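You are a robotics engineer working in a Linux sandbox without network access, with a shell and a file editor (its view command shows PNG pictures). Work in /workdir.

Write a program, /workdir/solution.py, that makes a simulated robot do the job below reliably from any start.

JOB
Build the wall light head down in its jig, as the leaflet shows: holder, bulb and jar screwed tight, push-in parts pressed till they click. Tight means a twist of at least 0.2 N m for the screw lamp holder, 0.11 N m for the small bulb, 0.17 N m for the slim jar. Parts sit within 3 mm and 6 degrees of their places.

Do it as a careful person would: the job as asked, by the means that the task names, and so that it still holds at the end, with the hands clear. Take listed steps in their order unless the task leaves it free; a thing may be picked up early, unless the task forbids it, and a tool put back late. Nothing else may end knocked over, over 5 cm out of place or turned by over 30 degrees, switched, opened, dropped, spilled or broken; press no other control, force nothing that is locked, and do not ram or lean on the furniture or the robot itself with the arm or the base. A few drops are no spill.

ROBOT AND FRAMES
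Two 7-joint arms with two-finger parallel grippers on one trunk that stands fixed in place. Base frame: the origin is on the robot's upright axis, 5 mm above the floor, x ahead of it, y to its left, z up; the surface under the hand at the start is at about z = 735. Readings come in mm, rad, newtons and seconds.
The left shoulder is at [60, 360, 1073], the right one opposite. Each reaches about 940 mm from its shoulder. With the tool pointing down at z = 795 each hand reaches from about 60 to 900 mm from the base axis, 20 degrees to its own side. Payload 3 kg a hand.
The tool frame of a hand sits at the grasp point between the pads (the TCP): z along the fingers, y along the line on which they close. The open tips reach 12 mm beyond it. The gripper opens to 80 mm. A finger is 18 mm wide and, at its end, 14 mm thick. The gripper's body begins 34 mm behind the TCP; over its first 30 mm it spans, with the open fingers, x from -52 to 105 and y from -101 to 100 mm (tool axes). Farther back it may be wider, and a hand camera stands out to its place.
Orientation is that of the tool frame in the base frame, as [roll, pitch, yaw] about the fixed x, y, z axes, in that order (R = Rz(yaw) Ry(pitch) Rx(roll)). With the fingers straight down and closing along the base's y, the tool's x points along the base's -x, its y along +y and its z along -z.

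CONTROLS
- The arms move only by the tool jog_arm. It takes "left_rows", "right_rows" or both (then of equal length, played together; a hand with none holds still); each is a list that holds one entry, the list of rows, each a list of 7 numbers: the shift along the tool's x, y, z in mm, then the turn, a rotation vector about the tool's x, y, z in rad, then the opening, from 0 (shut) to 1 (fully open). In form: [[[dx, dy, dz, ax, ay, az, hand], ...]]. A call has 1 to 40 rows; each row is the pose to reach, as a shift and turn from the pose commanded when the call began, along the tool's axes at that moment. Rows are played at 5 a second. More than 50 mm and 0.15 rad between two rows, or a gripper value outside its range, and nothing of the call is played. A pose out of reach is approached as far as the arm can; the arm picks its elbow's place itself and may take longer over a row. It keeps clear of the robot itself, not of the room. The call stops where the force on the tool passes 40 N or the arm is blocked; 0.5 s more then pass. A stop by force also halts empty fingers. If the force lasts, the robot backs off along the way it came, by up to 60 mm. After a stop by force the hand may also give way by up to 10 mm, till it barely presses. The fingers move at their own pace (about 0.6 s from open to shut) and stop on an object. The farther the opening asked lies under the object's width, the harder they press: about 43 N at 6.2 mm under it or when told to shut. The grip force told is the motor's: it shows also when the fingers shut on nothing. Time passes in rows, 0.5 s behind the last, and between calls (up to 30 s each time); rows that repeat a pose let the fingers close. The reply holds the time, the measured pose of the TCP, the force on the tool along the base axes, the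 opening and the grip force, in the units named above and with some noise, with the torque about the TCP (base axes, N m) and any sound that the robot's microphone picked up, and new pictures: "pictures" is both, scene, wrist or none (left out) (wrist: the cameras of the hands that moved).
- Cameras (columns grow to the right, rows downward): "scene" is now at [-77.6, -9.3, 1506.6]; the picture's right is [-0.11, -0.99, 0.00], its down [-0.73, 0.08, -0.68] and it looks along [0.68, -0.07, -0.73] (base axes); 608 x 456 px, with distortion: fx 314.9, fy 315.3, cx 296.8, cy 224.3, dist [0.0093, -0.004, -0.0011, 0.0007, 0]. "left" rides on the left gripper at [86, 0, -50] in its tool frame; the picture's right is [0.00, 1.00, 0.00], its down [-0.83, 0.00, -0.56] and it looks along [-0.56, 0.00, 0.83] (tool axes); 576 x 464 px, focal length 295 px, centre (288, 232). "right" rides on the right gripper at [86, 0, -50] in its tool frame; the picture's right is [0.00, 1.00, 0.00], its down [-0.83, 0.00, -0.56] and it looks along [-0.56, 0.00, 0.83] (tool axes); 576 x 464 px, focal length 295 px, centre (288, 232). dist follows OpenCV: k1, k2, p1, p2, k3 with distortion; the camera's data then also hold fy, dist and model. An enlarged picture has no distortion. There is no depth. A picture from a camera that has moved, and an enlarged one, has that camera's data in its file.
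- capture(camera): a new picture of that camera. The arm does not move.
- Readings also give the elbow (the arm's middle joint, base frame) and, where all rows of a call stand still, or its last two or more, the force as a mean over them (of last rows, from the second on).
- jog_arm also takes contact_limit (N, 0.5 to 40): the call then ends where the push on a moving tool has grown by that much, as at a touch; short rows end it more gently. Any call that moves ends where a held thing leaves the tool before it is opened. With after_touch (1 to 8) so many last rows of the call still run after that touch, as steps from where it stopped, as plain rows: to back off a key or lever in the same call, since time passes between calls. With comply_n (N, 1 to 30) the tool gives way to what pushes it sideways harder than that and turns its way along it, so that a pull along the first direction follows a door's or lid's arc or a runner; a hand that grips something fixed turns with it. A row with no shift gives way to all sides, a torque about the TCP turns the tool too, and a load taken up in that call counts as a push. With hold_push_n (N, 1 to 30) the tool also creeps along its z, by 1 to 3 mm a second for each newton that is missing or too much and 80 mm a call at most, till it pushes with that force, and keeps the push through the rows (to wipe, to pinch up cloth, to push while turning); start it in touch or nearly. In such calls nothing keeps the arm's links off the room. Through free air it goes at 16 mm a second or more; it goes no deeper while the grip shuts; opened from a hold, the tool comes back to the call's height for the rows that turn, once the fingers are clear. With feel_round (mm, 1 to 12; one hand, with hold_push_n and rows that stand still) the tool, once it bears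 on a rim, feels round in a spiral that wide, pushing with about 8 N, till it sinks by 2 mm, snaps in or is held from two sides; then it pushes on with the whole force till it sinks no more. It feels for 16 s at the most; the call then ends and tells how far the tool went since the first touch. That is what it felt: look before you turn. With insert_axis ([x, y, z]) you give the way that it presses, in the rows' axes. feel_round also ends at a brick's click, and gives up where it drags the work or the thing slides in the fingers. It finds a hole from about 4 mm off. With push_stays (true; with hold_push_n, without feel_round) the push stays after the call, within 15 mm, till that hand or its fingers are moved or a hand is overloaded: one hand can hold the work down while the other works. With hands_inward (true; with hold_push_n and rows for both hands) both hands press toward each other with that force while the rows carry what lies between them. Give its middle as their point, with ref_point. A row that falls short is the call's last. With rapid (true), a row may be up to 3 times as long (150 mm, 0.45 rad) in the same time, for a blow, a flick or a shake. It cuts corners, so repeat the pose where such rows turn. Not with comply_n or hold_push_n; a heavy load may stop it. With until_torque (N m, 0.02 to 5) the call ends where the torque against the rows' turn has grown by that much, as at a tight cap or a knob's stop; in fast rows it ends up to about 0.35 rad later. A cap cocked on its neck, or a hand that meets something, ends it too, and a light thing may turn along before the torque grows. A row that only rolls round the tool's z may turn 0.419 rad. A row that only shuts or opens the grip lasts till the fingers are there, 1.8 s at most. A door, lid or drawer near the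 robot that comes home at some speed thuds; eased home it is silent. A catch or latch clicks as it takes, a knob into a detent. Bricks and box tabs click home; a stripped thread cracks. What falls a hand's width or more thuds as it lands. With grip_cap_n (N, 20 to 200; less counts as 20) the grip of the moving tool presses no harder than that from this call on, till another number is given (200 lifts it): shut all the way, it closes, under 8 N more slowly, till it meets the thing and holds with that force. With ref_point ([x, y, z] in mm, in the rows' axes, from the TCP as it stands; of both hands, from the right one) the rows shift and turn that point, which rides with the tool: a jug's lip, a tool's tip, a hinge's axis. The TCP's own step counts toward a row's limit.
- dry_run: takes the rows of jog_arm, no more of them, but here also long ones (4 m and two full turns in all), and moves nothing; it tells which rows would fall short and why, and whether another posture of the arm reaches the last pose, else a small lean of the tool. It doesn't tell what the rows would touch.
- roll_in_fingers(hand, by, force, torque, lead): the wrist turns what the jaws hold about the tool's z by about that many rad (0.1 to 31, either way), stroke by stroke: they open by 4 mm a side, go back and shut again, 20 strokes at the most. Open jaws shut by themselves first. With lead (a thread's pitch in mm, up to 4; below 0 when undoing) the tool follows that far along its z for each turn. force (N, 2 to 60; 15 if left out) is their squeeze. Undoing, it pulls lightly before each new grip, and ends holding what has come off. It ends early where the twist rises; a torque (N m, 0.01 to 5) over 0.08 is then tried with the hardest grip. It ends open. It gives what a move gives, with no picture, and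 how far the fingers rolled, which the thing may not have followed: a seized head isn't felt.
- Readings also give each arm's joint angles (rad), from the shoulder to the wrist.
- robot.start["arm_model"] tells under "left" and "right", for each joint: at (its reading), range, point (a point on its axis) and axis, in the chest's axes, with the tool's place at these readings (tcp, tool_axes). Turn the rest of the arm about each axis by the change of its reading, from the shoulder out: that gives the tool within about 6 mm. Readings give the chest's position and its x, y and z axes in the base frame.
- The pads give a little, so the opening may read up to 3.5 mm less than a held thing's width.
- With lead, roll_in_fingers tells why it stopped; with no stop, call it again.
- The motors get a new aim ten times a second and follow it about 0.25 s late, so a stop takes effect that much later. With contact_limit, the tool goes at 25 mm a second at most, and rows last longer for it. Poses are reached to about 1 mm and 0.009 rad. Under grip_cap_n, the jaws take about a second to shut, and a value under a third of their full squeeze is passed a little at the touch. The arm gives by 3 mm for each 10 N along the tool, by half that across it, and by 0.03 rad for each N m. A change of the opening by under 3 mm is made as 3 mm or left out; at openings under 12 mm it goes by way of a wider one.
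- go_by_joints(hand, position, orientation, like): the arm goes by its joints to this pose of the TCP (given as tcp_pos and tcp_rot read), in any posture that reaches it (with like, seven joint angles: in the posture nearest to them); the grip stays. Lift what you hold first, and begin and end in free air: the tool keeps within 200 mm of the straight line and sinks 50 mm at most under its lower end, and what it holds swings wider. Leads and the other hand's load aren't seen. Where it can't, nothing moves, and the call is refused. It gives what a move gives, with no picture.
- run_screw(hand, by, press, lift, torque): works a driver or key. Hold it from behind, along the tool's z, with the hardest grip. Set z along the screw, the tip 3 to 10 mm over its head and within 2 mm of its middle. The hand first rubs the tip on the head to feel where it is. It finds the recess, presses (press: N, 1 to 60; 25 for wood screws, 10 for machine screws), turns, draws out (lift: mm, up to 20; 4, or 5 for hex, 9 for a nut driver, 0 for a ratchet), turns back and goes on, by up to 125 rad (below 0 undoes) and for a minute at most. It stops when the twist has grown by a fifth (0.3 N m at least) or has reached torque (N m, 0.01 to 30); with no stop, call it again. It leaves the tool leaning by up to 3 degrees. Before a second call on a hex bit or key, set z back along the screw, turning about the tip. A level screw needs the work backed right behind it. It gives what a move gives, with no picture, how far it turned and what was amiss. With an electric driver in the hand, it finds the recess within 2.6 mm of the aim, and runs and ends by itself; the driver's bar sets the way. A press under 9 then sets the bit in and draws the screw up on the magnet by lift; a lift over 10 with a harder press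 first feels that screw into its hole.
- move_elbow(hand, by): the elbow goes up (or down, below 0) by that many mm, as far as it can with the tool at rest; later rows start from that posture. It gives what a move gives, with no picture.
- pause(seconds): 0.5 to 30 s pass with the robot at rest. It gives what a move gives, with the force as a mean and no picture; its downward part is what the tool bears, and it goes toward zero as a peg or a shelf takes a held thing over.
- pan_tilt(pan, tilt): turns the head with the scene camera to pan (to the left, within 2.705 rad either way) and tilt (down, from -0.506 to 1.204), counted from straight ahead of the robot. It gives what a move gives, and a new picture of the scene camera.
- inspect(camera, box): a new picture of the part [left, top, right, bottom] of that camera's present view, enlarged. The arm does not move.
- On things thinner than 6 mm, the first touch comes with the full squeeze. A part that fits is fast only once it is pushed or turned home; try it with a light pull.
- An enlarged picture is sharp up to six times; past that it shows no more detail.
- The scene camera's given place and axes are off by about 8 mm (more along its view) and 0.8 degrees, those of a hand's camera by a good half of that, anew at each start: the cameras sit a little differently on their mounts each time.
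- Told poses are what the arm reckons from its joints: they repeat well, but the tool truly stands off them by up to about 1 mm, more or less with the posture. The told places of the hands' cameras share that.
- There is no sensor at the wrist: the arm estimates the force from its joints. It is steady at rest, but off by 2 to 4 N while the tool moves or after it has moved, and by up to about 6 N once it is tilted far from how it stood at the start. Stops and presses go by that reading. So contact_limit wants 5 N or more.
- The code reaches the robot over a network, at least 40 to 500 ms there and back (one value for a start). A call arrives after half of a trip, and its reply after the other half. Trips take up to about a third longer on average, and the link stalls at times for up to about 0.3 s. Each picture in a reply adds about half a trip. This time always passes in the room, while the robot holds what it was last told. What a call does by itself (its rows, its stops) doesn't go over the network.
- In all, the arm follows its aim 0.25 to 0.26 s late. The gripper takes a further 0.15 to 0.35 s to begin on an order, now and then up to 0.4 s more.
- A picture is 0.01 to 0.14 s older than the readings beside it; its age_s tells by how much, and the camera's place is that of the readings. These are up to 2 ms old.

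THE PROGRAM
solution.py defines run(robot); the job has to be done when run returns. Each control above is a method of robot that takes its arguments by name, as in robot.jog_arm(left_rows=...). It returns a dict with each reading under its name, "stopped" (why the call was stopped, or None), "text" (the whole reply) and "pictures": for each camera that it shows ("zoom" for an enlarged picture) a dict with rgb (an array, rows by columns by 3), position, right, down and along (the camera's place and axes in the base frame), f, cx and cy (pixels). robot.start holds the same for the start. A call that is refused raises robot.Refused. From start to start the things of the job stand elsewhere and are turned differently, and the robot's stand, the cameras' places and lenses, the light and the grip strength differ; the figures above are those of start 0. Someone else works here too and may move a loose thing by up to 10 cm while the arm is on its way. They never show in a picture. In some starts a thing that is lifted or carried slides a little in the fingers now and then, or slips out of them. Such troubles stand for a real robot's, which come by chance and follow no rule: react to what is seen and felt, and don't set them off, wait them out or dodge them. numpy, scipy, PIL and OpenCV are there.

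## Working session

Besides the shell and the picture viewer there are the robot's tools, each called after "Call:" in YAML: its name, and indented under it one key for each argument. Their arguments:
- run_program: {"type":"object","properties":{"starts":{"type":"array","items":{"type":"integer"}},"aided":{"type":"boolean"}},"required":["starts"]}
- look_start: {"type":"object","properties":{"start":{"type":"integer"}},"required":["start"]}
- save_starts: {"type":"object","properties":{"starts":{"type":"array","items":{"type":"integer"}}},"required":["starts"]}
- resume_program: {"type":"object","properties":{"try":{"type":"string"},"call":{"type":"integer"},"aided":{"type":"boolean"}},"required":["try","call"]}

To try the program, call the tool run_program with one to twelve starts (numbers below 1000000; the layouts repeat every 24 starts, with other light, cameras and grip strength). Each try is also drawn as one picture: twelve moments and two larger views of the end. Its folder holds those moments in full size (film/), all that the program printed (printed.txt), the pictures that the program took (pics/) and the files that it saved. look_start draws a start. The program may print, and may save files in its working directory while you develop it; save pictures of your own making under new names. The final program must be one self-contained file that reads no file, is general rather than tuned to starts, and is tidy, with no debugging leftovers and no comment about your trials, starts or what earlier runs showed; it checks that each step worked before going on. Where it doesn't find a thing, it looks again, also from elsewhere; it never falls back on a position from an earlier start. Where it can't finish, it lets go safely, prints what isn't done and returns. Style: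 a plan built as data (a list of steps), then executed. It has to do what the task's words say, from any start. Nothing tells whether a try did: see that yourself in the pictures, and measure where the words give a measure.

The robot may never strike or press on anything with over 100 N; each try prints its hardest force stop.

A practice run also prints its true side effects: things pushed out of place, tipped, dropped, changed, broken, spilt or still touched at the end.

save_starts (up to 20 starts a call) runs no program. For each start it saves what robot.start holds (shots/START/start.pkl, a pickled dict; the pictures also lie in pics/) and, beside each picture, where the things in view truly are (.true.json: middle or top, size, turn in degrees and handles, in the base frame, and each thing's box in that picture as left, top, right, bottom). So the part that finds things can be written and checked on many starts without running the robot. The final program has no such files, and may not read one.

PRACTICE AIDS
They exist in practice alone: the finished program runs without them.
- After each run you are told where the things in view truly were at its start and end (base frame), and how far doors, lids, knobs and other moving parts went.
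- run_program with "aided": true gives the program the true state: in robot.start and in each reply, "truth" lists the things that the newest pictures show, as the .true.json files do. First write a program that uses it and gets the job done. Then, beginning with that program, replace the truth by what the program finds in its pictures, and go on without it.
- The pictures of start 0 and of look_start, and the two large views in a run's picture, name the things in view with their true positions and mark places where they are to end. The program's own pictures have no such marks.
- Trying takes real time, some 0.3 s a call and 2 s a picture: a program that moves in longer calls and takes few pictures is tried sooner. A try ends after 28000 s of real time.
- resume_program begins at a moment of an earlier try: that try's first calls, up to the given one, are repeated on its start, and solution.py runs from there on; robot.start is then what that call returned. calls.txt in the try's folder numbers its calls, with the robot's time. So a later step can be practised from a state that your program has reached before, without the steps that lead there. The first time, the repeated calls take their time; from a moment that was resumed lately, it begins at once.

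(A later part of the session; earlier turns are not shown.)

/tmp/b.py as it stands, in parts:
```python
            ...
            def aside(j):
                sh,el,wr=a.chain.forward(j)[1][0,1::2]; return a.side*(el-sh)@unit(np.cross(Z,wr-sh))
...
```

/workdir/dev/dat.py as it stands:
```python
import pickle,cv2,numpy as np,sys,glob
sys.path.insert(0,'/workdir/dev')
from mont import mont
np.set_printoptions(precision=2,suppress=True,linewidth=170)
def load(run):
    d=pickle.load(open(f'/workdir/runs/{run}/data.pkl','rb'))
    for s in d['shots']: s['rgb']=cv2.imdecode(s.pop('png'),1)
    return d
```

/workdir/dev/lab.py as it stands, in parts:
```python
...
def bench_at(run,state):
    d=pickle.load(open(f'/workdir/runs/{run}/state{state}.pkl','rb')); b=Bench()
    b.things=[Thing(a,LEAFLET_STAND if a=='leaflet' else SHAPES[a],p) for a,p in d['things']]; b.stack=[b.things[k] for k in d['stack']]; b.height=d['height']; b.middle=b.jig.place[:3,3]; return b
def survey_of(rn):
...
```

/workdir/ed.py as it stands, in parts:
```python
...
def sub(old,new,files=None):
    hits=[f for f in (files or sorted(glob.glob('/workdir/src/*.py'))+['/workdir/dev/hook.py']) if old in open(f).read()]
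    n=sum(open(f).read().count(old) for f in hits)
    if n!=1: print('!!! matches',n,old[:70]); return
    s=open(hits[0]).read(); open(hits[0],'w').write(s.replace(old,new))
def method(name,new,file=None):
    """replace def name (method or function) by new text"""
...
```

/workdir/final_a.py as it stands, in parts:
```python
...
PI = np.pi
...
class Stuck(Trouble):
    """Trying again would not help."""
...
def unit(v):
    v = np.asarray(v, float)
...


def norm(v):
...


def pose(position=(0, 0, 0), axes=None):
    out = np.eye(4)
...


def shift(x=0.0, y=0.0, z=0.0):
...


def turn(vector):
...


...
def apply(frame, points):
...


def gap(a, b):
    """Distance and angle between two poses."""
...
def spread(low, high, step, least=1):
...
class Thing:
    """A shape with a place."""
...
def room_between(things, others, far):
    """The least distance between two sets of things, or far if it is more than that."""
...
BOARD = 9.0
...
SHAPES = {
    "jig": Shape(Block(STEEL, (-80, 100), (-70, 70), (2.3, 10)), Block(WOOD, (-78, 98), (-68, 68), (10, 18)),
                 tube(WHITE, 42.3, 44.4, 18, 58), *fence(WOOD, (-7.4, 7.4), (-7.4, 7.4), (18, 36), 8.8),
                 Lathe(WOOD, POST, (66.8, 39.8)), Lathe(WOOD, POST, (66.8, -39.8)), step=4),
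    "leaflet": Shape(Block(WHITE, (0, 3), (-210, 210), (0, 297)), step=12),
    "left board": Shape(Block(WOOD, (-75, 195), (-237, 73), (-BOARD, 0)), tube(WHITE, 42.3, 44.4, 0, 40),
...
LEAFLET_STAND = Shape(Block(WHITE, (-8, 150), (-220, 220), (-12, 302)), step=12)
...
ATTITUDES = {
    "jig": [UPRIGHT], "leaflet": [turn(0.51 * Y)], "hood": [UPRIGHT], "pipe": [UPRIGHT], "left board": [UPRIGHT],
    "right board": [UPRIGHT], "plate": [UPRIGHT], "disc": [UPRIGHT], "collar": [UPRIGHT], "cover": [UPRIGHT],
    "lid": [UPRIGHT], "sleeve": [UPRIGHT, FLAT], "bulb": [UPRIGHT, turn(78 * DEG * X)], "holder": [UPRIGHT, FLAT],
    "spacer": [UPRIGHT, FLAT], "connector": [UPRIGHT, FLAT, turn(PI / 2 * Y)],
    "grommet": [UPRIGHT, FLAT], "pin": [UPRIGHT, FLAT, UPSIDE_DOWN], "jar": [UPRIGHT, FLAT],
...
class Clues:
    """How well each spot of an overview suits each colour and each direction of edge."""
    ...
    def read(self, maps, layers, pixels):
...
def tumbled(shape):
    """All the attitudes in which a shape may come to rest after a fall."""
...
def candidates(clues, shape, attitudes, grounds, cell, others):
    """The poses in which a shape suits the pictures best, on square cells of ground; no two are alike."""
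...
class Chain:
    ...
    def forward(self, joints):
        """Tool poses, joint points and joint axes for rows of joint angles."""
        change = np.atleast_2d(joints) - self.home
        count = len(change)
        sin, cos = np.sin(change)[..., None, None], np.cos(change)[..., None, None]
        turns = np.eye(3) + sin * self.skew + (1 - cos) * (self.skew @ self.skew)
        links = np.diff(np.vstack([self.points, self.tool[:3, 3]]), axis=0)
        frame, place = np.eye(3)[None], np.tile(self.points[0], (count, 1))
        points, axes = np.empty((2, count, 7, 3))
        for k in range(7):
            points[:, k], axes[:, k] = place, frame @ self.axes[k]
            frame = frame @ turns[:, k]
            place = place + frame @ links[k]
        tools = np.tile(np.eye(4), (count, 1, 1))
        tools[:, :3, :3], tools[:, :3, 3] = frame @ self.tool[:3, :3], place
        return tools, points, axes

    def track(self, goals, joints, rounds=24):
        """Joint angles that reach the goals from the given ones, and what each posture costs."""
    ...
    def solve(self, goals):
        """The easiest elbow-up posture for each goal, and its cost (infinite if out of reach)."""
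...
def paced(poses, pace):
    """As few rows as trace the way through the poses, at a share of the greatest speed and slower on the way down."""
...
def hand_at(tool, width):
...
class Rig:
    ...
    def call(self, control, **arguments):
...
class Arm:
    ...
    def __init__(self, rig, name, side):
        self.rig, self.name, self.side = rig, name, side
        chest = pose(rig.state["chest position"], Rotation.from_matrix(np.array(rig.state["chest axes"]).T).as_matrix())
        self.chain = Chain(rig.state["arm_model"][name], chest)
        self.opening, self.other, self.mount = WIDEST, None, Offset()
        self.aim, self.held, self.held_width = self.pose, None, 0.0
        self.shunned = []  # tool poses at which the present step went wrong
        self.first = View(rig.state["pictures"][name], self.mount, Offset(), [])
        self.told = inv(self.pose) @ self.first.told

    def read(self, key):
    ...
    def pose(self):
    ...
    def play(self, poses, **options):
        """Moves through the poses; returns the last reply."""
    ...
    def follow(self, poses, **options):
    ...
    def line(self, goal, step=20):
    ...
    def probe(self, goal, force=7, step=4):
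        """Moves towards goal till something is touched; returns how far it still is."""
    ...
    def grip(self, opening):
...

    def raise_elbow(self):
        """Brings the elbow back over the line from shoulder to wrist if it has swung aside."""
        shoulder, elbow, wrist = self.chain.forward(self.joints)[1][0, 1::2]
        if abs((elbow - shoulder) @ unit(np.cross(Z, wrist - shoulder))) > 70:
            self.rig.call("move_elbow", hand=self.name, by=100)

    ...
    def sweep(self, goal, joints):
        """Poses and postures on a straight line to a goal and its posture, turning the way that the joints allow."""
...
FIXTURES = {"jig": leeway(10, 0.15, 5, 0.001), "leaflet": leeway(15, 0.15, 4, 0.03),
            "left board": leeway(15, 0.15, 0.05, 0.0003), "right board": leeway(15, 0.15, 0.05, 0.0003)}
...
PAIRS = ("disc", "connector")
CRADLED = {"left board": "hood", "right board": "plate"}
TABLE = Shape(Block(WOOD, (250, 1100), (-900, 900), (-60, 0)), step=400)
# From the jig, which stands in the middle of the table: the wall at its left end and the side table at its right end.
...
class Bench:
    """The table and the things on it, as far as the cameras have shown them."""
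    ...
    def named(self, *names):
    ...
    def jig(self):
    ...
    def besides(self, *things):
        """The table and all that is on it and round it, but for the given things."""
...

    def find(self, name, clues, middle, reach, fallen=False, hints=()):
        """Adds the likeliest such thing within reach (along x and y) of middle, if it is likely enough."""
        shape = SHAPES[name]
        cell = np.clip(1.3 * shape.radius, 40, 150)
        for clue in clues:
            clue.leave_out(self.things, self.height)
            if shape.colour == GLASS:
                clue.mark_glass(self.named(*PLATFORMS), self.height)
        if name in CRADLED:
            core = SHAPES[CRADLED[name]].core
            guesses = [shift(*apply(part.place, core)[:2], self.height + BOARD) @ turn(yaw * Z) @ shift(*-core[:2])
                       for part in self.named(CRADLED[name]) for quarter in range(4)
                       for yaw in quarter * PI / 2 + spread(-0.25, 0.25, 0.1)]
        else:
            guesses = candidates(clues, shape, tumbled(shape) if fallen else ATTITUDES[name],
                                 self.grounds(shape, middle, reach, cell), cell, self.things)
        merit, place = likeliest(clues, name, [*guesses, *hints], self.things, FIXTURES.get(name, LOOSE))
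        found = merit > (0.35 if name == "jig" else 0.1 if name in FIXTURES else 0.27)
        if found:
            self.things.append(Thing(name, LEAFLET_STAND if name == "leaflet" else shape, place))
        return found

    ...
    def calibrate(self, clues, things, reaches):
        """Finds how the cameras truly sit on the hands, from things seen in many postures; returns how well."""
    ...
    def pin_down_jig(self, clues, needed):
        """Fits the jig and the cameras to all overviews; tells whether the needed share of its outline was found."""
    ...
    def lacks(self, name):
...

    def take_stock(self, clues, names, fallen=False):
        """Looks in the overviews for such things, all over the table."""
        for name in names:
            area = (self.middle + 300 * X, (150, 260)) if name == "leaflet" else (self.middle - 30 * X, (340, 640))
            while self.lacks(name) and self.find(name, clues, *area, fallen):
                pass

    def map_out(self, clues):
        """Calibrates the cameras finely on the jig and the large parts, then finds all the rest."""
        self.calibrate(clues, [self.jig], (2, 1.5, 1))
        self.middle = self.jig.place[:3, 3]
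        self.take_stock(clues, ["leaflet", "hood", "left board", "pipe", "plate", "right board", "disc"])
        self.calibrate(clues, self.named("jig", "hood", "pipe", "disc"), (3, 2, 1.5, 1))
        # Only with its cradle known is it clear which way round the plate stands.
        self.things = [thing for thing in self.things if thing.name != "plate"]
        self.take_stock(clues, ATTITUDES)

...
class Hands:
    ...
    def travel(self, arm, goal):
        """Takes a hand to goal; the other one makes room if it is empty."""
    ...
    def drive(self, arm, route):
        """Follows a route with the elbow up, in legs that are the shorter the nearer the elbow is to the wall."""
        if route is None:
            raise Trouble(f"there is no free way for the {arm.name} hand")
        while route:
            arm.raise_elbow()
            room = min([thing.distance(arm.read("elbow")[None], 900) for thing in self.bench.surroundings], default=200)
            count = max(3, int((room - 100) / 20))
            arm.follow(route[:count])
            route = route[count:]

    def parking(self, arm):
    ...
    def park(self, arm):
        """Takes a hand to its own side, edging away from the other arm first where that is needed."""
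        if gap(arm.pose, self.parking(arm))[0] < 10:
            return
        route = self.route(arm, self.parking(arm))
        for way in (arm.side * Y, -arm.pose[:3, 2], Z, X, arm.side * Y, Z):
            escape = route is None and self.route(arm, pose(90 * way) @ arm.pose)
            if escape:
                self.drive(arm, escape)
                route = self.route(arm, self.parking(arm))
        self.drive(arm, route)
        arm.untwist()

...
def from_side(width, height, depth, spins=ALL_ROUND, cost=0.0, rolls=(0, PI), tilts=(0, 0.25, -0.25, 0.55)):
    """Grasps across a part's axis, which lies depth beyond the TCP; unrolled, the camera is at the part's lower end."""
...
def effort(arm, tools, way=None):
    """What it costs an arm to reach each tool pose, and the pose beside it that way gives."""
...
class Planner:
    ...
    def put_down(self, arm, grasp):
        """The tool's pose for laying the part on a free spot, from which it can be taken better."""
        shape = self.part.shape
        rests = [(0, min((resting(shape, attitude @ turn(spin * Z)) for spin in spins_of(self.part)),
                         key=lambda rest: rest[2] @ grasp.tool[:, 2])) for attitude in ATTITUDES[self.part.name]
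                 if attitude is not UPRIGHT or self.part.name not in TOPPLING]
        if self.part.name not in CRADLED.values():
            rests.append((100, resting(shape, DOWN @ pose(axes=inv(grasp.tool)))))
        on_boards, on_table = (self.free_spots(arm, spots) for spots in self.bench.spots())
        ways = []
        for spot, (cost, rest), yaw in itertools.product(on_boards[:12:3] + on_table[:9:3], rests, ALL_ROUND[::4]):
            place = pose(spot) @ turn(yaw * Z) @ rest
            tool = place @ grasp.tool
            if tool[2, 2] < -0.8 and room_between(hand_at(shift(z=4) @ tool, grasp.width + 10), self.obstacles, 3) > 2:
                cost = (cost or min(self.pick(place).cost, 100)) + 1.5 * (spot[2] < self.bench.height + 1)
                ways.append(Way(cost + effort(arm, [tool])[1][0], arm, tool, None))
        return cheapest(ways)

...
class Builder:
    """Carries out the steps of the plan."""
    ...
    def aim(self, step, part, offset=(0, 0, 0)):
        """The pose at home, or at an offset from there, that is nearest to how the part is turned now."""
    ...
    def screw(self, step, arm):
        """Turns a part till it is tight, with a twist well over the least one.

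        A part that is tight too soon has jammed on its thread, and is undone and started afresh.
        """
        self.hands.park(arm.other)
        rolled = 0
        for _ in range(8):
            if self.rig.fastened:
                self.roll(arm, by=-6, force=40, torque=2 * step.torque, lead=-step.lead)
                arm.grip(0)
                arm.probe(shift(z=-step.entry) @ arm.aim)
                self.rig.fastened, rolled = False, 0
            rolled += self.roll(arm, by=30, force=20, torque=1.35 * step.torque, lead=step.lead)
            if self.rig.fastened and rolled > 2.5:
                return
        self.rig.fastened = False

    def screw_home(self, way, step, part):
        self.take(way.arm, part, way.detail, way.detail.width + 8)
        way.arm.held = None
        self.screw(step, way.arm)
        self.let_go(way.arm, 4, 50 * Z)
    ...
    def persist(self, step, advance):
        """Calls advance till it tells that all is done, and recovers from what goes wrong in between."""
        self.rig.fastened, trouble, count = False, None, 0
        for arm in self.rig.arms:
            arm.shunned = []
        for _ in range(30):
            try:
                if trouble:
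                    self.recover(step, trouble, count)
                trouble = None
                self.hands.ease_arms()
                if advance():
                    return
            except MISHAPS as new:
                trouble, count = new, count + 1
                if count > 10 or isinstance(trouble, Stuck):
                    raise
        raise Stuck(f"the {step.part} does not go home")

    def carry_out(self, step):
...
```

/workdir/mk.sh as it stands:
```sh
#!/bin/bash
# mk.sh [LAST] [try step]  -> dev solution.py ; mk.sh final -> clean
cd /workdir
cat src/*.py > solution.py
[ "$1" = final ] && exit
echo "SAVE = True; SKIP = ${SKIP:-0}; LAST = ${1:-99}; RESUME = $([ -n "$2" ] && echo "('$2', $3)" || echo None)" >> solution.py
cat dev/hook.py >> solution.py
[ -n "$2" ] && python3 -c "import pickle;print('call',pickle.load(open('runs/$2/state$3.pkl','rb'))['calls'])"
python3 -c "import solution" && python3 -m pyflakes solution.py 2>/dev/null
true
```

```bash
cd /workdir && cat ed.py && python3 - <<'EOF'
exec(open('ed.py').read())
sub('''    def find(self, name, clues, middle, reach, fallen=False, hints=()):''','''    def find(self, name, clues, middle, reach, fallen=False, hints=(), faint=False):''')
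sub('''        if name in CRADLED:
            core = SHAPES[CRADLED[name]].core
            guesses = [shift(*apply(part.place, core)[:2], self.height + BOARD) @ turn(yaw * Z) @ shift(*-core[:2])
                       for part in self.named(CRADLED[name]) for quarter in range(4)
                       for yaw in quarter * PI / 2 + spread(-0.25, 0.25, 0.1)]
        else:
            guesses = candidates(clues, shape, tumbled(shape) if fallen else ATTITUDES[name],
                                 self.grounds(shape, middle, reach, cell), cell, self.things)
''','''        grounds = self.grounds(shape, middle, reach, cell)
        if name in FIXTURES:
            grounds = grounds[grounds[:, 2, 3] == self.height]
        guesses = candidates(clues, shape, tumbled(shape) if fallen else ATTITUDES[name], grounds, cell, self.things)
''')
sub('''0.1 if name in FIXTURES else 0.27)''','''0.12 if faint or name in FIXTURES else 0.27)''')
sub('''CRADLED = {"left board": "hood", "right board": "plate"}
''','''CRADLED = ("hood", "plate")
# Where things are looked for: the middle of the area from the jig, and its reach along x and y.
WHOLE_TABLE = ((-30, 0, 0), (340, 640))
AREAS = {"leaflet": ((300, 0, 0), (150, 260)),
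         "left board": ((-30, 300, 0), (225, 225)), "right board": ((-30, -300, 0), (225, 225))}
''')
sub('CRADLED.values()','CRADLED')
method('take_stock','''    def take_stock(self, clues, names, **how):
        """Looks in the overviews for such things, all over the table."""
        for name in names:
            offset, reach = AREAS.get(name, WHOLE_TABLE)
            while self.lacks(name) and self.find(name, clues, self.middle + offset, reach, **how):
                pass
''')
method('map_out','''    def map_out(self, clues):
        """Calibrates the cameras finely on the jig and the large parts, then finds all the rest."""
        self.calibrate(clues, [self.jig], (2, 1.5, 1))
        self.middle = self.jig.place[:3, 3]
        self.take_stock(clues, ["leaflet", "hood", "pipe", "disc"])
        self.calibrate(clues, self.named("jig", "hood", "pipe", "disc"), (3, 2, 1.5, 1))
        self.take_stock(clues, ATTITUDES)
        self.take_stock(clues, ATTITUDES, faint=True)  # better to keep clear of a doubtful part than to overlook it
''')
method('raise_elbow','''    def swung(self, joints):
        """How far the elbow stands aside from the line from shoulder to wrist."""
        shoulder, elbow, wrist = self.chain.forward(joints)[1][0, 1::2]
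        return abs((elbow - shoulder) @ unit(np.cross(Z, wrist - shoulder)))

    def leg(self, route):
        """The first poses of a route, up to where the elbow will have swung aside."""
        joints = self.joints
        for count, goal in enumerate(route, 1):
            joints = self.chain.track(goal, joints, 3)[0]
            if count >= 3 and self.swung(joints) > 80:
                return route[:count]
        return route

    def raise_elbow(self):
        if self.swung(self.joints) > 70:
            self.rig.call("move_elbow", hand=self.name, by=100)
''')
sub('''        while route:
            arm.raise_elbow()
            room''','''        arm.raise_elbow()
        while route:
            room''')
sub('''            count = max(3, int((room - 100) / 20))
            arm.follow(route[:count])
            route = route[count:]
''','''            leg = arm.leg(route[:max(3, int((room - 100) / 20))])
            arm.follow(leg)
            arm.raise_elbow()
            route = route[len(leg):]
''')
EOF
cat > dev/mapall.py <<'EOF'
exec(open('/workdir/dev/lab.py').read())
import sys
_l=likeliest; LOG=[]
def likeliest(c,name,*a):
    r=_l(c,name,*a); LOG.append((name,r[0])); return r
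for rn in sys.argv[1:]:
    try: V,M,j=survey_of(rn); old=bench_at(rn,0); old.things=[Thing(a,SHAPES[a],p) for a,p in pickle.load(open(f'/workdir/runs/{rn}/found.pkl','rb'))]
    except Exception as e: continue
    if len(V)<8: continue
    t=time.process_time(); LOG.clear()
    C=[Clues(v) for v in V[1:]]; b=Bench(); b.things=[Thing('jig',SHAPES['jig'],j)]; b.stack=[b.jig]; b.middle=j[:3,3]
    ok=b.pin_down_jig(C,0.58)
    if not ok: print(rn,'jig not pinned',flush=True); continue
    b.map_out(C); diff=[]
    for x in b.things:
        g=min([(norm(apply(x.place,SHAPES[x.name].middle)-o.middle),gap(x.place,o.place)[1]) for o in old.named(x.name)],default=(999,0))
        if g[0]>4 and x.name!='leaflet' or g[0]>25 or (g[1]>0.2 and x.name in(*FIXTURES,'plate','pipe','cover')): diff.append(f'{x.name} {g[0]:.0f} {g[1]:.1f}')
    print(rn,len(b.things),f'{time.process_time()-t:.0f}s',' '.join(f'{n[:5]}{m:.2f}' for n,m in LOG if m<0.42 or 'board' in n),diff,flush=True)
EOF
L=$(ls -d runs/*/ov | sed 's#runs/##; s#/ov##' | tac); A=$(echo "$L" | awk 'NR%2'); B=$(echo "$L" | awk 'NR%2==0')
(python3 dev/mapall.py $A > /tmp/m1.txt 2>&1 &); timeout 560 python3 dev/mapall.py $B > /tmp/m2.txt 2>&1; cat /tmp/m1.txt /tmp/m2.txt
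```

```text
import glob
def sub(old,new,files=None):
    hits=[f for f in (files or sorted(glob.glob('/workdir/src/*.py'))+['/workdir/dev/hook.py']) if old in open(f).read()]
    n=sum(open(f).read().count(old) for f in hits)
    if n!=1: print('!!! matches',n,old[:70]); return
    s=open(hits[0]).read(); open(hits[0],'w').write(s.replace(old,new))
def method(name,new,file=None):
    """replace def name (method or function) by new text"""
    import re
    hits=[(f,m) for f in sorted(glob.glob(f'/workdir/src/{file or ""}*.py')) for m in re.finditer(r'^( *)def '+name+r'\(',open(f).read(),re.M)]
    if len(hits)!=1: print('!!! defs',len(hits),name); return
    f,m=hits[0]; s=open(f).read(); lines=s[m.start():].split('\n'); k=1
    while k<len(lines) and (not lines[k].strip() or len(lines[k])-len(lines[k].lstrip())>len(m.group(1))): k+=1
    while not lines[k-1].strip(): k-=1
    rest='\n'.join(lines[k:])
    open(f,'w').write(s[:m.start()]+(new.strip('\n')+'\n'+rest if new else rest.lstrip('\n')))
035_start174 21 152s left 0.61 right0.64 []
035_start129 21 165s left 0.64 right0.53 []
035_start127 21 137s left 0.62 right0.61 bulb0.39 ['leaflet 31 0.2']
035_start150 21 154s left 0.61 right0.62 jar0.34 ['jar 19 3.1']
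035_start128 21 134s left 0.61 right0.56 []
035_start126 21 148s left 0.62 right0.63 jar0.36 ['right board 999 0.0', 'jar 999 0.0']
```

```bash
cd /workdir && pkill -f mapall; cat > dev/boards.py <<'EOF'
exec(open('/workdir/dev/lab.py').read())
import sys
_l=likeliest; LOG=[]
def likeliest(c,name,*a):
    r=_l(c,name,*a); LOG.append((name,r[0])); return r
for rn in sys.argv[1:]:
    try:
        V,M,j=survey_of(rn); b=bench_at(rn,0); b.things=[Thing(a,LEAFLET_STAND if a=='leaflet' else SHAPES[a],p) for a,p in pickle.load(open(f'/workdir/runs/{rn}/found.pkl','rb'))]
        M['left'].place,M['right'].place=pickle.load(open(f'/workdir/runs/{rn}/state0.pkl','rb'))['mounts']
    except Exception as e: continue
    if len(V)<8: continue
    LOG.clear(); old={t.name:t for t in b.things}; b.things=b.named('jig','leaflet','hood','pipe','disc'); b.middle=b.jig.place[:3,3]
    b.take_stock([Clues(v) for v in V[1:]],['left board','right board'])
    print(rn[4:],*[f'{m:.2f}' for n,m in LOG],*[round(gap(x.place,old[x.name].place)[0]) for x in b.boards if x.name in old],end='; ',flush=True)
EOF
L=$(ls -d runs/*/ov | sed 's#runs/##; s#/ov##' | grep -v ^035| tac); A=$(echo "$L" | awk 'NR%2'); B=$(echo "$L" | awk 'NR%2==0')
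nohup python3 dev/boards.py $A > /tmp/m1.txt 2>&1 &
nohup python3 dev/boards.py $B > /tmp/m2.txt 2>&1 &
cat > solution.py <<'EOF'
import numpy as np
from PIL import Image
def run(robot):
    ims = []
    def show(r, tag, pic=False):
        print(tag, r['left_tcp_pos'], r['left_ft_force'], r['left_ft_torque'], r['left_grip_width'], str(r['stopped'])[:20], [w for w in ('crack', 'thud', 'snap', 'click') if w in r['text']])
        if pic: ims.append(np.uint8(robot.capture(camera='left')["pictures"]['left']["rgb"])); Image.fromarray(np.hstack(ims)).save("peek.png")
        return r
    z0 = robot.start['left_tcp_pos'][2]
    w = 0.83
    for a in (0.03, 0.06, 0.1):
        for s in (1, -1):
            show(robot.jog_arm(left_rows=[[[0, 0, k, s * a * k / 4, 0, 0, w] for k in (1, 2, 3, 4, 4)]]), f'tilt {s * a}')
            show(robot.jog_arm(left_rows=[[[0, 0, -k, -s * a * k / 4, 0, 0, w] for k in (1, 2, 3, 4, 4)]]), f' back')
            r = show(robot.jog_arm(left_rows=[[[0, 0, -4 * k, 0, 0, 0, w] for k in range(1, 9)]], contact_limit=6), ' up')
            if not r['stopped']: show(r, 'free', True); return
    show(r, 'stuck', True)
EOF
```

```text
(no output)
```

Call:
resume_program:
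  try: "031_start120"
  call: 1110

```text
start 120: the program ran to its end; ended at 1763 s after 19 calls; force stops 0; side effects: wl jar is still touched; picture: runs/040_start120/film.png
truly, at the start (base frame, mm): lamp jig middle [643.0, 19.0, 798.0], turned 43.0 degrees; cone hood middle [739.0, 346.0, 833.0], turned -89.0 degrees; centring disc middle [839.0, 170.0, 765.0], turned -51.0 degrees; centring disc middle [648.0, 199.0, 768.0], turned -89.0 degrees; spacer tube middle [580.0, 285.0, 780.0], turned -149.0 degrees; drilled lid middle [611.0, 372.0, 765.0], turned -89.0 degrees; sealing sleeve middle [536.0, 353.0, 769.0], turned -69.0 degrees; bracket pipe middle [831.0, -289.0, 813.0], turned 39.0 degrees; wall plate middle [653.0, -406.0, 808.0], turned -89.0 degrees; screw lamp holder middle [533.0, 405.0, 772.0], turned -160.0 degrees; small bulb middle [510.0, 221.0, 773.0], turned 107.0 degrees; slim jar middle [845.0, -430.0, 780.0], turned 56.0 degrees; trim collar middle [644.0, -230.0, 770.0], turned -89.0 degrees; lever connector middle [547.0, -210.0, 775.0], turned -89.0 degrees; lever connector middle [522.0, -429.0, 765.0], turned 153.0 degrees; bracket cover middle [656.0, -336.0, 778.0], turned -89.0 degrees
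truly, at the end (base frame, mm): lamp jig middle [643.0, 19.0, 798.0], turned 43.0 degrees; cone hood middle [636.0, 11.0, 843.0], turned -139.0 degrees; centring disc middle [636.0, 9.0, 894.0], turned -103.0 degrees; drilled lid middle [636.0, 9.0, 912.0], turned -126.0 degrees; bracket pipe middle [654.0, 26.0, 876.0], turned 44.0 degrees; wall plate middle [697.0, 67.0, 871.0], turned 44.0 degrees; slim jar middle [636.0, 8.0, 955.0], turned -8.0 degrees; trim collar middle [647.0, -229.0, 770.0], turned -89.0 degrees; bracket cover middle [687.0, 57.0, 875.0], turned 44.0 degrees; cable bush middle [696.0, 47.0, 898.0], turned 57.0 degrees; locking peg middle [681.0, 78.0, 889.0], turned 20.0 degrees; lamp stack board middle [658.0, 282.0, 774.0], turned -89.0 degrees; lamp body board middle [674.0, -306.0, 763.0], turned -89.0 degrees; wall light leaflet middle [1017.0, -4.0, 882.0], turned -88.0 degrees
tilt 0.03 [637.3, 14.1, 991.8] [1.1, 4.0, 6.1] [-0.52, 0.18, -0.02] 66.3 None []
 back [636.8, 14.8, 991.2] [3.2, 2.6, -1.1] [-0.14, 0.19, 0.16] 66.3 None []
 up [637.4, 14.9, 991.5] [2.6, 2.2, -2.1] [-0.1, 0.03, 0.06] 66.3 stopped in row 3 (le []
tilt -0.03 [636.7, 13.6, 990.5] [2.3, 3.9, 2.2] [-0.28, 0.15, -0.01] 66.3 None []
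 back [637.1, 13.6, 991.5] [2.3, 3.3, -2.7] [-0.14, 0.18, -0.04] 66.3 None []
 up [636.7, 14.5, 991.4] [3.9, 2.6, -3.3] [-0.13, 0.25, 0.09] 66.3 stopped in row 2 (le []
tilt 0.06 [636.8, 12.8, 993.1] [1.6, 2.2, 5.7] [-0.82, 0.19, 0.02] 66.3 None []
 back [636.8, 14.0, 991.4] [2.4, 1.0, -2.5] [-0.07, 0.2, 0.08] 66.3 None []
 up [636.6, 14.1, 991.6] [1.4, 1.3, -2.5] [-0.22, -0.02, 0.02] 66.3 stopped in row 3 (le []
tilt -0.06 [636.9, 13.6, 989.3] [0.3, 2.5, 1.1] [-0.18, -0.03, 0.04] 66.3 None []
 back [637.0, 14.3, 991.2] [0.5, 1.9, -2.4] [-0.08, -0.1, -0.06] 66.3 None []
 up [636.7, 14.7, 991.2] [0.2, 1.5, -3.1] [0.04, -0.28, 0.08] 66.3 stopped in row 3 (le []
tilt 0.1 [636.9, 11.1, 993.6] [0.9, 1.8, 7.8] [-1.17, 0.29, 0.07] 66.3 None []
 back [637.2, 13.9, 991.6] [0.8, 3.9, -2.8] [-0.15, -0.14, 0.15] 66.3 None []
 up [636.7, 13.7, 991.9] [1.0, 4.7, -3.8] [-0.27, -0.15, 0.19] 66.3 stopped in row 3 (le []
tilt -0.1 [636.6, 13.5, 987.9] [2.0, 5.6, -3.0] [-0.47, 0.01, 0.14] 66.3 None []
 back [636.9, 14.0, 991.3] [2.9, 3.8, -3.9] [-0.27, 0.21, 0.0] 66.3 None []
 up [637.1, 14.3, 991.4] [1.8, 3.2, -3.3] [-0.32, 0.04, 0.25] 66.3 stopped in row 3 (le []
stuck [637.1, 14.3, 991.4] [1.8, 3.2, -3.3] [-0.32, 0.04, 0.25] 66.3 stopped in row 3 (le []
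```

```bash
cd /workdir && cat src/*.py > solution.py && cat >> solution.py <<'EOF'
import pickle
from PIL import Image
class P:
    def __init__(s, r, start): s._r, s.start = r, start
    def __getattr__(s, n): return getattr(s._r, n)
def run(robot):
    st = pickle.load(open('/workdir/runs/035_start120/state16.pkl', 'rb'))
    b = Builder(P(robot, st['start'])); b.rig.state.update(robot.start)
    b.bench.things = [Thing(n, LEAFLET_STAND if n == 'leaflet' else SHAPES[n], p) for n, p in st['things']]
    b.bench.stack = [b.bench.things[k] for k in st['stack']]; b.bench.height = st['height']; b.bench.middle = b.bench.jig.place[:3, 3]
    for a, m in zip(b.rig.arms, st['mounts']): a.mount.place, a.opening, a.aim = m, a.width, a.pose
    L, R = b.rig.arms; jar = b.bench.stack[-1]; ims = []
    def show(tag, pic=False):
        print(tag, *[x for a in (L, R) for x in (a.read('tcp_pos'), a.read('ft_force'), a.width)], str(b.rig.state['stopped'])[:30])
        if pic: ims.append(np.uint8(robot.capture(camera='left')["pictures"]['left']["rgb"])); Image.fromarray(np.hstack(ims)).save("peek.png")
    L.grip(0); show('shut'); print(jar.name, jar.place[:3, 3])
    L.line(pose([*jar.place[:2, 3], L.aim[2, 3]], L.aim)); show('centred')
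    obst = b.bench.besides(jar) + hand_at(L.pose, 64)
    opts = []
    for h in (40, 46, 52):
        for d in (4, 8):
            for g in from_side(52, h, d, tilts=(0.25, -0.25, 0.42, -0.42)):
                t = jar.place @ g.tool
                if t[2, 2] < 0 and t[1, 2] > -0.1: opts.append((min(room_between(hand_at(t, 62), obst, 4), 4), g, t))
    c = effort(R, [o[2] for o in opts])[1] + [0.3 * (4 - o[0]) ** 2 for o in opts]
    room, g, t = opts[c.argmin()]; print('cost', c.min(), room, t.round(2).tolist())
    R.opening = 64
    b.hands.travel(R, t @ shift(z=-70)); R.probe(t); show('there'); R.grip(0); show('gripped', True)
    L.grip(60); show('open60'); L.grip(68); show('open68', True)
    L.probe(shift(z=30) @ L.aim); show('up', True)
EOF
cat /tmp/m1.txt /tmp/m2.txt
```

```text
start89 0.61 0.52 0 0; start83 0.33 0.35 3 3; start79 0.60 0.60 0 0; start68 0.54 0.50 1 1; start67 0.62 0.57 0 8; start63 0.62 0.52 1 0; start57 0.60 0.50 1 1; start54 0.57 0.60 0 0; start74 0.56 0.52 0 0; start65 0.59 0.56 0 0; start61 0.55 0.55 0 0; start56 0.59 0.55 0 0; start69 0.60 0.61 1 0; start58 0.58 0.55 0 0; start51 0.60 0.51 0 1; start49 0.65 0.54 0 0; start91 0.57 0.53 0 1; start87 0.63 0.51 0 1; start80 0.57 0.53 0 0; start78 0.56 0.61 0 0; start70 0.59 0.52 1 0; start66 0.59 0.55 0 0; start60 0.58 0.56 1 0; start55 0.59 0.58 0 0; start71 0.57 0.53 0 0; start64 0.48 0.53 1 0; start59 0.59 0.56 0 0; start52 0.62 0.61 0 0; start62 0.55 0.56 0 0; start53 0.60 0.55 0 0; start50 0.54 0.51 0 0; start48 0.58 0.55 0 0; 
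```

Call:
resume_program:
  try: "031_start120"
  call: 1110

```text
start 120: the program crashed; ended at 1750 s after 6 calls; force stops 0; side effects: wl jar is still touched; picture: runs/041_start120/film.png
truly, at the start (base frame, mm): lamp jig middle [643.0, 19.0, 798.0], turned 43.0 degrees; cone hood middle [739.0, 346.0, 833.0], turned -89.0 degrees; centring disc middle [839.0, 170.0, 765.0], turned -51.0 degrees; centring disc middle [648.0, 199.0, 768.0], turned -89.0 degrees; spacer tube middle [580.0, 285.0, 780.0], turned -149.0 degrees; drilled lid middle [611.0, 372.0, 765.0], turned -89.0 degrees; sealing sleeve middle [536.0, 353.0, 769.0], turned -69.0 degrees; bracket pipe middle [831.0, -289.0, 813.0], turned 39.0 degrees; wall plate middle [653.0, -406.0, 808.0], turned -89.0 degrees; screw lamp holder middle [533.0, 405.0, 772.0], turned -160.0 degrees; small bulb middle [510.0, 221.0, 773.0], turned 107.0 degrees; slim jar middle [845.0, -430.0, 780.0], turned 56.0 degrees; trim collar middle [644.0, -230.0, 770.0], turned -89.0 degrees; lever connector middle [547.0, -210.0, 775.0], turned -89.0 degrees; lever connector middle [522.0, -429.0, 765.0], turned 153.0 degrees; bracket cover middle [656.0, -336.0, 778.0], turned -89.0 degrees
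truly, at the end (base frame, mm): lamp jig middle [643.0, 19.0, 798.0], turned 43.0 degrees; cone hood middle [476.0, 529.0, 916.0], turned 48.0 degrees; centring disc middle [486.0, 530.0, 966.0], turned 84.0 degrees; drilled lid middle [490.0, 530.0, 983.0], turned 61.0 degrees; bracket pipe middle [467.0, 512.0, 950.0], turned -131.0 degrees; wall plate middle [427.0, 468.0, 953.0], turned -131.0 degrees; slim jar middle [498.0, 530.0, 1025.0], turned 178.0 degrees; trim collar middle [647.0, -229.0, 770.0], turned -89.0 degrees; bracket cover middle [437.0, 478.0, 955.0], turned -131.0 degrees; cable bush middle [432.0, 488.0, 980.0], turned -117.0 degrees; locking peg middle [447.0, 458.0, 967.0], turned -155.0 degrees; lamp body board middle [674.0, -306.0, 763.0], turned -89.0 degrees; lamp stack board middle [658.0, 282.0, 774.0], turned -89.0 degrees
shut [636.3  12.7 990.9] [ 2.1  0.7 -1.4] 51.8 [ 503.  -509.3 1064. ] [ 1.4  0.9 -1.7] 80.0 None
jar [636.85623403  11.49820635 906.19844494]
centred [636.8  12.3 990.9] [-0.2  2.8  0. ] 51.8 [ 502.9 -509.2 1064.1] [ 1.   0.7 -1.6] 80.0 None
cost 1.043444655084742 2.3629885502700465 [[0.19, -0.68, -0.71, 642.36], [-0.17, -0.74, 0.65, 6.36], [-0.97, -0.0, -0.25, 948.22], [0.0, 0.0, 0.0, 1.0]]
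Traceback (most recent call last):
  File "solution.py", line 2324, in run
    b.hands.travel(R, t @ shift(z=-70)); R.probe(t); show('there'); R.grip(0); show('gripped', True)
    ~~~~~~~~~~~~~~^^^^^^^^^^^^^^^^^^^^^
  File "solution.py", line 1410, in travel
    self.drive(arm, route)
    ~~~~~~~~~~^^^^^^^^^^^^
  File "solution.py", line 1415, in drive
    raise Trouble(f"there is no free way for the {arm.name} hand")
<run_path>.Trouble: there is no free way for the right hand
```

```bash
cd /workdir && python3 - <<'EOF'
s=open('solution.py').read()
s=s.replace("b.hands.travel(R, t @ shift(z=-70)); R.probe(t)","b.hands.drive(R, b.hands.route(R, t @ shift(z=-130))); R.line(t @ shift(z=-45)); R.probe(t)").replace("t[1, 2] > -0.1","t[1, 2] > -0.1 and t[0, 2] > -0.3")
open('solution.py','w').write(s)
EOF
```

```text
(no output)
```

Call:
resume_program:
  try: "031_start120"
  call: 1110

```text
start 120: the program crashed; ended at 1741 s after 2 calls; force stops 0; side effects: wl jar is still touched; picture: runs/042_start120/film.png
truly, at the start (base frame, mm): lamp jig middle [643.0, 19.0, 798.0], turned 43.0 degrees; cone hood middle [739.0, 346.0, 833.0], turned -89.0 degrees; centring disc middle [839.0, 170.0, 765.0], turned -51.0 degrees; centring disc middle [648.0, 199.0, 768.0], turned -89.0 degrees; spacer tube middle [580.0, 285.0, 780.0], turned -149.0 degrees; drilled lid middle [611.0, 372.0, 765.0], turned -89.0 degrees; sealing sleeve middle [536.0, 353.0, 769.0], turned -69.0 degrees; bracket pipe middle [831.0, -289.0, 813.0], turned 39.0 degrees; wall plate middle [653.0, -406.0, 808.0], turned -89.0 degrees; screw lamp holder middle [533.0, 405.0, 772.0], turned -160.0 degrees; small bulb middle [510.0, 221.0, 773.0], turned 107.0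 degrees; slim jar middle [845.0, -430.0, 780.0], turned 56.0 degrees; trim collar middle [644.0, -230.0, 770.0], turned -89.0 degrees; lever connector middle [547.0, -210.0, 775.0], turned -89.0 degrees; lever connector middle [522.0, -429.0, 765.0], turned 153.0 degrees; bracket cover middle [656.0, -336.0, 778.0], turned -89.0 degrees
truly, at the end (base frame, mm): lamp jig middle [643.0, 19.0, 798.0], turned 43.0 degrees; cone hood middle [636.0, 12.0, 842.0], turned -139.0 degrees; centring disc middle [636.0, 12.0, 893.0], turned -102.0 degrees; drilled lid middle [636.0, 12.0, 911.0], turned -126.0 degrees; bracket pipe middle [654.0, 28.0, 874.0], turned 44.0 degrees; wall plate middle [697.0, 69.0, 868.0], turned 44.0 degrees; slim jar middle [637.0, 12.0, 954.0], turned -8.0 degrees; trim collar middle [647.0, -229.0, 770.0], turned -89.0 degrees; bracket cover middle [687.0, 60.0, 873.0], turned 44.0 degrees; cable bush middle [696.0, 49.0, 896.0], turned 57.0 degrees; locking peg middle [681.0, 81.0, 886.0], turned 20.0 degrees; lamp stack board middle [658.0, 282.0, 774.0], turned -89.0 degrees; lamp body board middle [674.0, -306.0, 763.0], turned -89.0 degrees; wall light leaflet middle [1017.0, -4.0, 882.0], turned -88.0 degrees
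shut [636.3  12.7 990.9] [ 2.1  0.7 -1.4] 51.8 [ 503.  -509.3 1064. ] [ 1.4  0.9 -1.7] 80.0 None
jar [636.85623403  11.49820635 906.19844494]
centred [636.8  12.3 990.9] [-0.2  2.8  0. ] 51.8 [ 502.9 -509.2 1064.1] [ 1.   0.7 -1.6] 80.0 None
cost 2.580068439610447 3.571078087770209 [[-0.38, -0.3, 0.87, 629.68], [-0.12, 0.95, 0.27, 9.42], [-0.91, -0.0, -0.4, 949.43], [0.0, 0.0, 0.0, 1.0]]
Traceback (most recent call last):
  File "solution.py", line 2324, in run
    b.hands.drive(R, b.hands.route(R, t @ shift(z=-130))); R.line(t @ shift(z=-45)); R.probe(t); show('there'); R.grip(0); show('gripped', True)
    ~~~~~~~~~~~~~^^^^^^^^^^^^^^^^^^^^^^^^^^^^^^^^^^^^^^^^
  File "solution.py", line 1415, in drive
    raise Trouble(f"there is no free way for the {arm.name} hand")
<run_path>.Trouble: there is no free way for the right hand
```

```bash
cd /workdir && python3 - <<'EOF'
s=open('solution.py').read()
s=s.replace("b.hands.drive(R, b.hands.route(R, t @ shift(z=-130)))","go = t @ shift(z=-130); print(b.hands.route(R, go) is None, R.chain.solve(go)); b.hands.drive(R, paced(list(R.sweep(go, R.chain.solve(go)[0][0])[0]), 1))").replace("t[1, 2] > -0.1 and t[0, 2] > -0.3","t[1, 2] > 0.5").replace("effort(R, [o[2] for o in opts])","effort(R, [o[2] for o in opts], lambda t: t @ shift(z=-130))")
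open('solution.py','w').write(s)
EOF
```

```text
(no output)
```

Call:
resume_program:
  try: "031_start120"
  call: 1110

```text
start 120: the program ran to its end; ended at 1758 s after 13 calls; force stops 0; side effects: wl jar is still touched; picture: runs/043_start120/film.png
truly, at the start (base frame, mm): lamp jig middle [643.0, 19.0, 798.0], turned 43.0 degrees; cone hood middle [739.0, 346.0, 833.0], turned -89.0 degrees; centring disc middle [839.0, 170.0, 765.0], turned -51.0 degrees; centring disc middle [648.0, 199.0, 768.0], turned -89.0 degrees; spacer tube middle [580.0, 285.0, 780.0], turned -149.0 degrees; drilled lid middle [611.0, 372.0, 765.0], turned -89.0 degrees; sealing sleeve middle [536.0, 353.0, 769.0], turned -69.0 degrees; bracket pipe middle [831.0, -289.0, 813.0], turned 39.0 degrees; wall plate middle [653.0, -406.0, 808.0], turned -89.0 degrees; screw lamp holder middle [533.0, 405.0, 772.0], turned -160.0 degrees; small bulb middle [510.0, 221.0, 773.0], turned 107.0 degrees; slim jar middle [845.0, -430.0, 780.0], turned 56.0 degrees; trim collar middle [644.0, -230.0, 770.0], turned -89.0 degrees; lever connector middle [547.0, -210.0, 775.0], turned -89.0 degrees; lever connector middle [522.0, -429.0, 765.0], turned 153.0 degrees; bracket cover middle [656.0, -336.0, 778.0], turned -89.0 degrees
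truly, at the end (base frame, mm): lamp jig middle [643.0, 19.0, 798.0], turned 43.0 degrees; cone hood middle [636.0, 11.0, 842.0], turned -139.0 degrees; centring disc middle [637.0, 11.0, 893.0], turned -102.0 degrees; drilled lid middle [637.0, 10.0, 911.0], turned -126.0 degrees; bracket pipe middle [654.0, 27.0, 875.0], turned 44.0 degrees; wall plate middle [697.0, 68.0, 869.0], turned 44.0 degrees; slim jar middle [637.0, 10.0, 954.0], turned -8.0 degrees; trim collar middle [647.0, -229.0, 770.0], turned -89.0 degrees; bracket cover middle [687.0, 58.0, 874.0], turned 44.0 degrees; cable bush middle [697.0, 48.0, 897.0], turned 57.0 degrees; locking peg middle [682.0, 80.0, 887.0], turned 20.0 degrees; lamp stack board middle [658.0, 282.0, 774.0], turned -89.0 degrees; lamp body board middle [674.0, -306.0, 763.0], turned -89.0 degrees; wall light leaflet middle [1017.0, -4.0, 882.0], turned -88.0 degrees
shut [636.3  12.7 990.9] [ 2.1  0.7 -1.4] 51.8 [ 503.  -509.3 1064. ] [ 1.4  0.9 -1.7] 80.0 None
jar [636.85623403  11.49820635 906.19844494]
centred [636.8  12.3 990.9] [-0.2  2.8  0. ] 51.8 [ 502.9 -509.2 1064.1] [ 1.   0.7 -1.6] 80.0 None
cost 8.804208181493848 -1.3455330887079526 [[0.14, -0.84, -0.52, 640.81], [-0.21, -0.54, 0.82, 5.06], [-0.97, -0.0, -0.25, 948.21], [0.0, 0.0, 0.0, 1.0]]
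False (array([[ 0.05125356,  0.9877724 ,  0.06713957,  1.04920642,  1.06555943,
         1.83641205, -2.15632456]]), array([0.22509159]))
there [636.6  12.3 990.9] [ 0.1  1.9 -0.8] 51.8 [640.5   5.2 948. ] [ 0.9 -0.5  0.3] 63.9 None
gripped [636.6  12.3 990.9] [ 0.   2.3 -0.8] 51.8 [641.2   5.2 948.9] [ 1.2  0.3 -1.4] 50.5 None
open60 [637.4  14.4 991. ] [ 0.8  4.7 -0.9] 59.2 [641.4   4.1 949.1] [-0.5 -3.5  0.2] 50.5 None
open68 [637.9  17.8 990.9] [ 1.5  5.2 -0.7] 66.7 [641.5   3.9 949.2] [-0.4 -2.8 -0.9] 50.5 None
up [638.2  17.6 991.2] [ 1.3  2.7 -1.7] 67.3 [641.8   3.3 949. ] [ 0.6  0.2 -1.6] 50.5 stopped in row 3 (left hand):
```

```bash
cd /workdir && python3 - <<'EOF'
s=open('solution.py').read()
s=s.replace("    L.probe(shift(z=30) @ L.aim); show('up', True)","""    for k in range(7):
        L.play([L.aim @ shift(y=1.2), L.aim @ shift(y=2.4), L.aim @ shift(y=2.4)]); show('side')
        if b.rig.state['stopped'] or (k > 0 and abs(R.read('ft_force')[1]) < 2): break
    L.probe(shift(z=30) @ L.aim); show('up', True)""")
open('solution.py','w').write(s)
EOF
```

```text
(no output)
```

Call:
resume_program:
  try: "031_start120"
  call: 1110

```text
start 120: the program ran to its end; ended at 1767 s after 20 calls; force stops 0; side effects: wl jar is still touched; picture: runs/044_start120/film.png
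truly, at the start (base frame, mm): lamp jig middle [643.0, 19.0, 798.0], turned 43.0 degrees; cone hood middle [739.0, 346.0, 833.0], turned -89.0 degrees; centring disc middle [839.0, 170.0, 765.0], turned -51.0 degrees; centring disc middle [648.0, 199.0, 768.0], turned -89.0 degrees; spacer tube middle [580.0, 285.0, 780.0], turned -149.0 degrees; drilled lid middle [611.0, 372.0, 765.0], turned -89.0 degrees; sealing sleeve middle [536.0, 353.0, 769.0], turned -69.0 degrees; bracket pipe middle [831.0, -289.0, 813.0], turned 39.0 degrees; wall plate middle [653.0, -406.0, 808.0], turned -89.0 degrees; screw lamp holder middle [533.0, 405.0, 772.0], turned -160.0 degrees; small bulb middle [510.0, 221.0, 773.0], turned 107.0 degrees; slim jar middle [845.0, -430.0, 780.0], turned 56.0 degrees; trim collar middle [644.0, -230.0, 770.0], turned -89.0 degrees; lever connector middle [547.0, -210.0, 775.0], turned -89.0 degrees; lever connector middle [522.0, -429.0, 765.0], turned 153.0 degrees; bracket cover middle [656.0, -336.0, 778.0], turned -89.0 degrees
truly, at the end (base frame, mm): lamp jig middle [643.0, 19.0, 798.0], turned 43.0 degrees; cone hood middle [637.0, 9.0, 845.0], turned -139.0 degrees; centring disc middle [638.0, 6.0, 896.0], turned -102.0 degrees; drilled lid middle [638.0, 5.0, 913.0], turned -126.0 degrees; bracket pipe middle [654.0, 24.0, 877.0], turned 45.0 degrees; wall plate middle [697.0, 66.0, 873.0], turned 45.0 degrees; slim jar middle [638.0, 3.0, 956.0], turned -8.0 degrees; trim collar middle [647.0, -229.0, 770.0], turned -89.0 degrees; bracket cover middle [687.0, 56.0, 877.0], turned 45.0 degrees; cable bush middle [697.0, 45.0, 900.0], turned 59.0 degrees; locking peg middle [681.0, 76.0, 892.0], turned 21.0 degrees; lamp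 stack board middle [658.0, 282.0, 774.0], turned -89.0 degrees; lamp body board middle [674.0, -306.0, 763.0], turned -89.0 degrees; wall light leaflet middle [1017.0, -4.0, 882.0], turned -88.0 degrees
shut [636.3  12.7 990.9] [ 2.1  0.7 -1.4] 51.8 [ 503.  -509.3 1064. ] [ 1.4  0.8 -1.8] 80.0 None
jar [636.85623403  11.49820635 906.19844494]
centred [636.8  12.3 991. ] [ 0.3  2.8 -0.5] 51.8 [ 502.9 -509.2 1064.1] [ 1.3  0.8 -1.8] 80.0 None
cost 8.803566729950695 -1.3453330888412438 [[0.14, -0.84, -0.52, 640.81], [-0.21, -0.54, 0.82, 5.06], [-0.97, -0.0, -0.25, 948.21], [0.0, 0.0, 0.0, 1.0]]
False (array([[ 0.05125356,  0.9877724 ,  0.06713957,  1.04920642,  1.06555943,
         1.83641205, -2.15632456]]), array([0.22509159]))
there [636.5  12.3 990.9] [ 1.2  2.1 -1. ] 51.8 [640.6   5.  948.9] [ 0.8 -0.5  0.2] 63.9 None
gripped [636.5  12.3 990.9] [ 1.   1.7 -1.2] 51.8 [640.9   5.1 948.9] [1.3 0.  0.2] 50.5 None
open60 [637.2  14.5 991. ] [ 1.3  5.5 -0.4] 59.2 [641.2   4.3 949. ] [-0.7 -2.   0.6] 50.5 None
open68 [637.8  17.9 990.9] [ 1.3  5.7 -0.5] 66.7 [641.3   4.  949.1] [ 1.1 -1.7  0.4] 50.5 None
side [638.5  14.8 991.3] [ 1.7 12.5  0.2] 66.0 [641.8   1.7 949.7] [-0.8 -7.4  2.1] 50.5 None
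side [638.5  13.6 991.2] [ 1.3 14.7  0.4] 65.4 [642.4   1.2 949.7] [-0.5 -8.9  2.3] 50.5 None
side [638.9  12.1 991.3] [ 1.7 17.5  0.7] 65.1 [6.422e+02 3.000e-01 9.501e+02] [ -1.4 -11.5   2.8] 50.5 None
side [639.1  11.  991.5] [ 2.3 19.5  0.8] 64.8 [ 6.423e+02 -6.000e-01  9.503e+02] [ -1.9 -13.4   3.7] 50.5 None
side [639.4   9.5 991.6] [ 1.4 21.2  0.5] 64.5 [642.9  -1.6 950.6] [ -2.2 -15.3   4.9] 50.5 None
side [639.6   8.2 991.7] [ 2.5 23.3  0.3] 64.2 [643.   -2.4 951.1] [ -3.1 -17.6   5.5] 50.5 None
side [639.7   6.8 991.9] [ 3.4 25.1 -0.1] 63.9 [643.1  -3.4 951.1] [ -3.6 -20.    6. ] 50.5 None
up [639.8   8.7 992.5] [ 0.3  4.4 -1.9] 67.0 [643.   -3.4 951.2] [ 0.6 -0.3 -0.8] 50.5 stopped in row 3 (left hand):
```

```bash
cd /workdir && python3 - <<'EOF'
exec(open('ed.py').read())
sub('''            if self.rig.fastened and rolled > 2.5:
                return
        self.rig.fastened = False
''','''            if self.rig.fastened and rolled > 2.5:
                break
        self.rig.fastened &= rolled > 2.5
        above = shift(z=16) @ arm.aim
        arm.caught = all(arm.probe(above, 6) > 10 for _ in range(3))
        if arm.caught:
            raise Stuck(f"the {step.part} clings to the open {arm.name} hand")
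''')
sub('''        self.shunned = []  # tool poses at which the present step went wrong
''','''        self.shunned = []  # tool poses at which the present step went wrong
        self.caught = False  # whether moving the hand would drag the lamp out of the jig
''')
sub('''        if gap(arm.pose, self.parking(arm))[0] < 10:''','''        if arm.caught or gap(arm.pose, self.parking(arm))[0] < 10:''')
sub('''                if count > 10 or isinstance(trouble, Stuck):
                    raise
''','''                if count > 10 or isinstance(trouble, Stuck):
                    raise
                print(f"Trying the {step.part} again: {trouble}.")
''')
EOF
./mk.sh; cat tr; df -h /workdir | tail -1
```

```text
#!/usr/bin/env python3
# tr runprefix : per start, per step: troubles and sounds
import sys,re,glob,collections
for f in sorted(glob.glob(f'/workdir/runs/{sys.argv[1]}*/log.txt'),key=lambda f:int(f.split('start')[1].split('/')[0])):
    steps=collections.OrderedDict(); cur='look'
    for l in open(f):
        m=re.search(r'===== step (\d+) (\w+)',l)
        if m: cur=m[1]+m[2][:4]
        ev=steps.setdefault(cur,[])
        m=re.search(r'TROUBLE (\w+) (.*)',l)
        if m and m[1]!='carry_out': ev.append(m[1]+':'+re.sub(r'the |stopped in row \d+ \(\w+ hand\): |; the commanded.*| \(the readings.*?\)|force on the tool passed its ','',m[2])[:70])
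        m=re.search(r"'heard': '([^']*)",l)
        if m and (len(sys.argv)>2 or m[1]!='snap'): ev.append(m[1].upper())
        elif re.search(r"STOP.*passed its limit at (\d+)",l): ev.append('F'+re.search(r"limit at (\d+)",l)[1])
        for w in ('lay_down','WOULD MEET','press_home','screw_home','CRASH','push_aside'):
            if re.search(r'^ *\d+ +'+w,l): ev.append(w)
        if 'leant' in l: ev.append('LEANT')
        if ' probed ' in l: ev.append('probe')
    out=[]
    for k,ev in steps.items():
        c=collections.Counter(ev)
        if c['probe']<=1: del c['probe']
        if c: out.append(k+' '+', '.join(a+(f' x{n}' if n>1 else '') for a,n in c.items()))
    print(f.split('/')[-2][4:],' | '.join(out))
/dev/vda        252G  9.0G   73G  12% /
```

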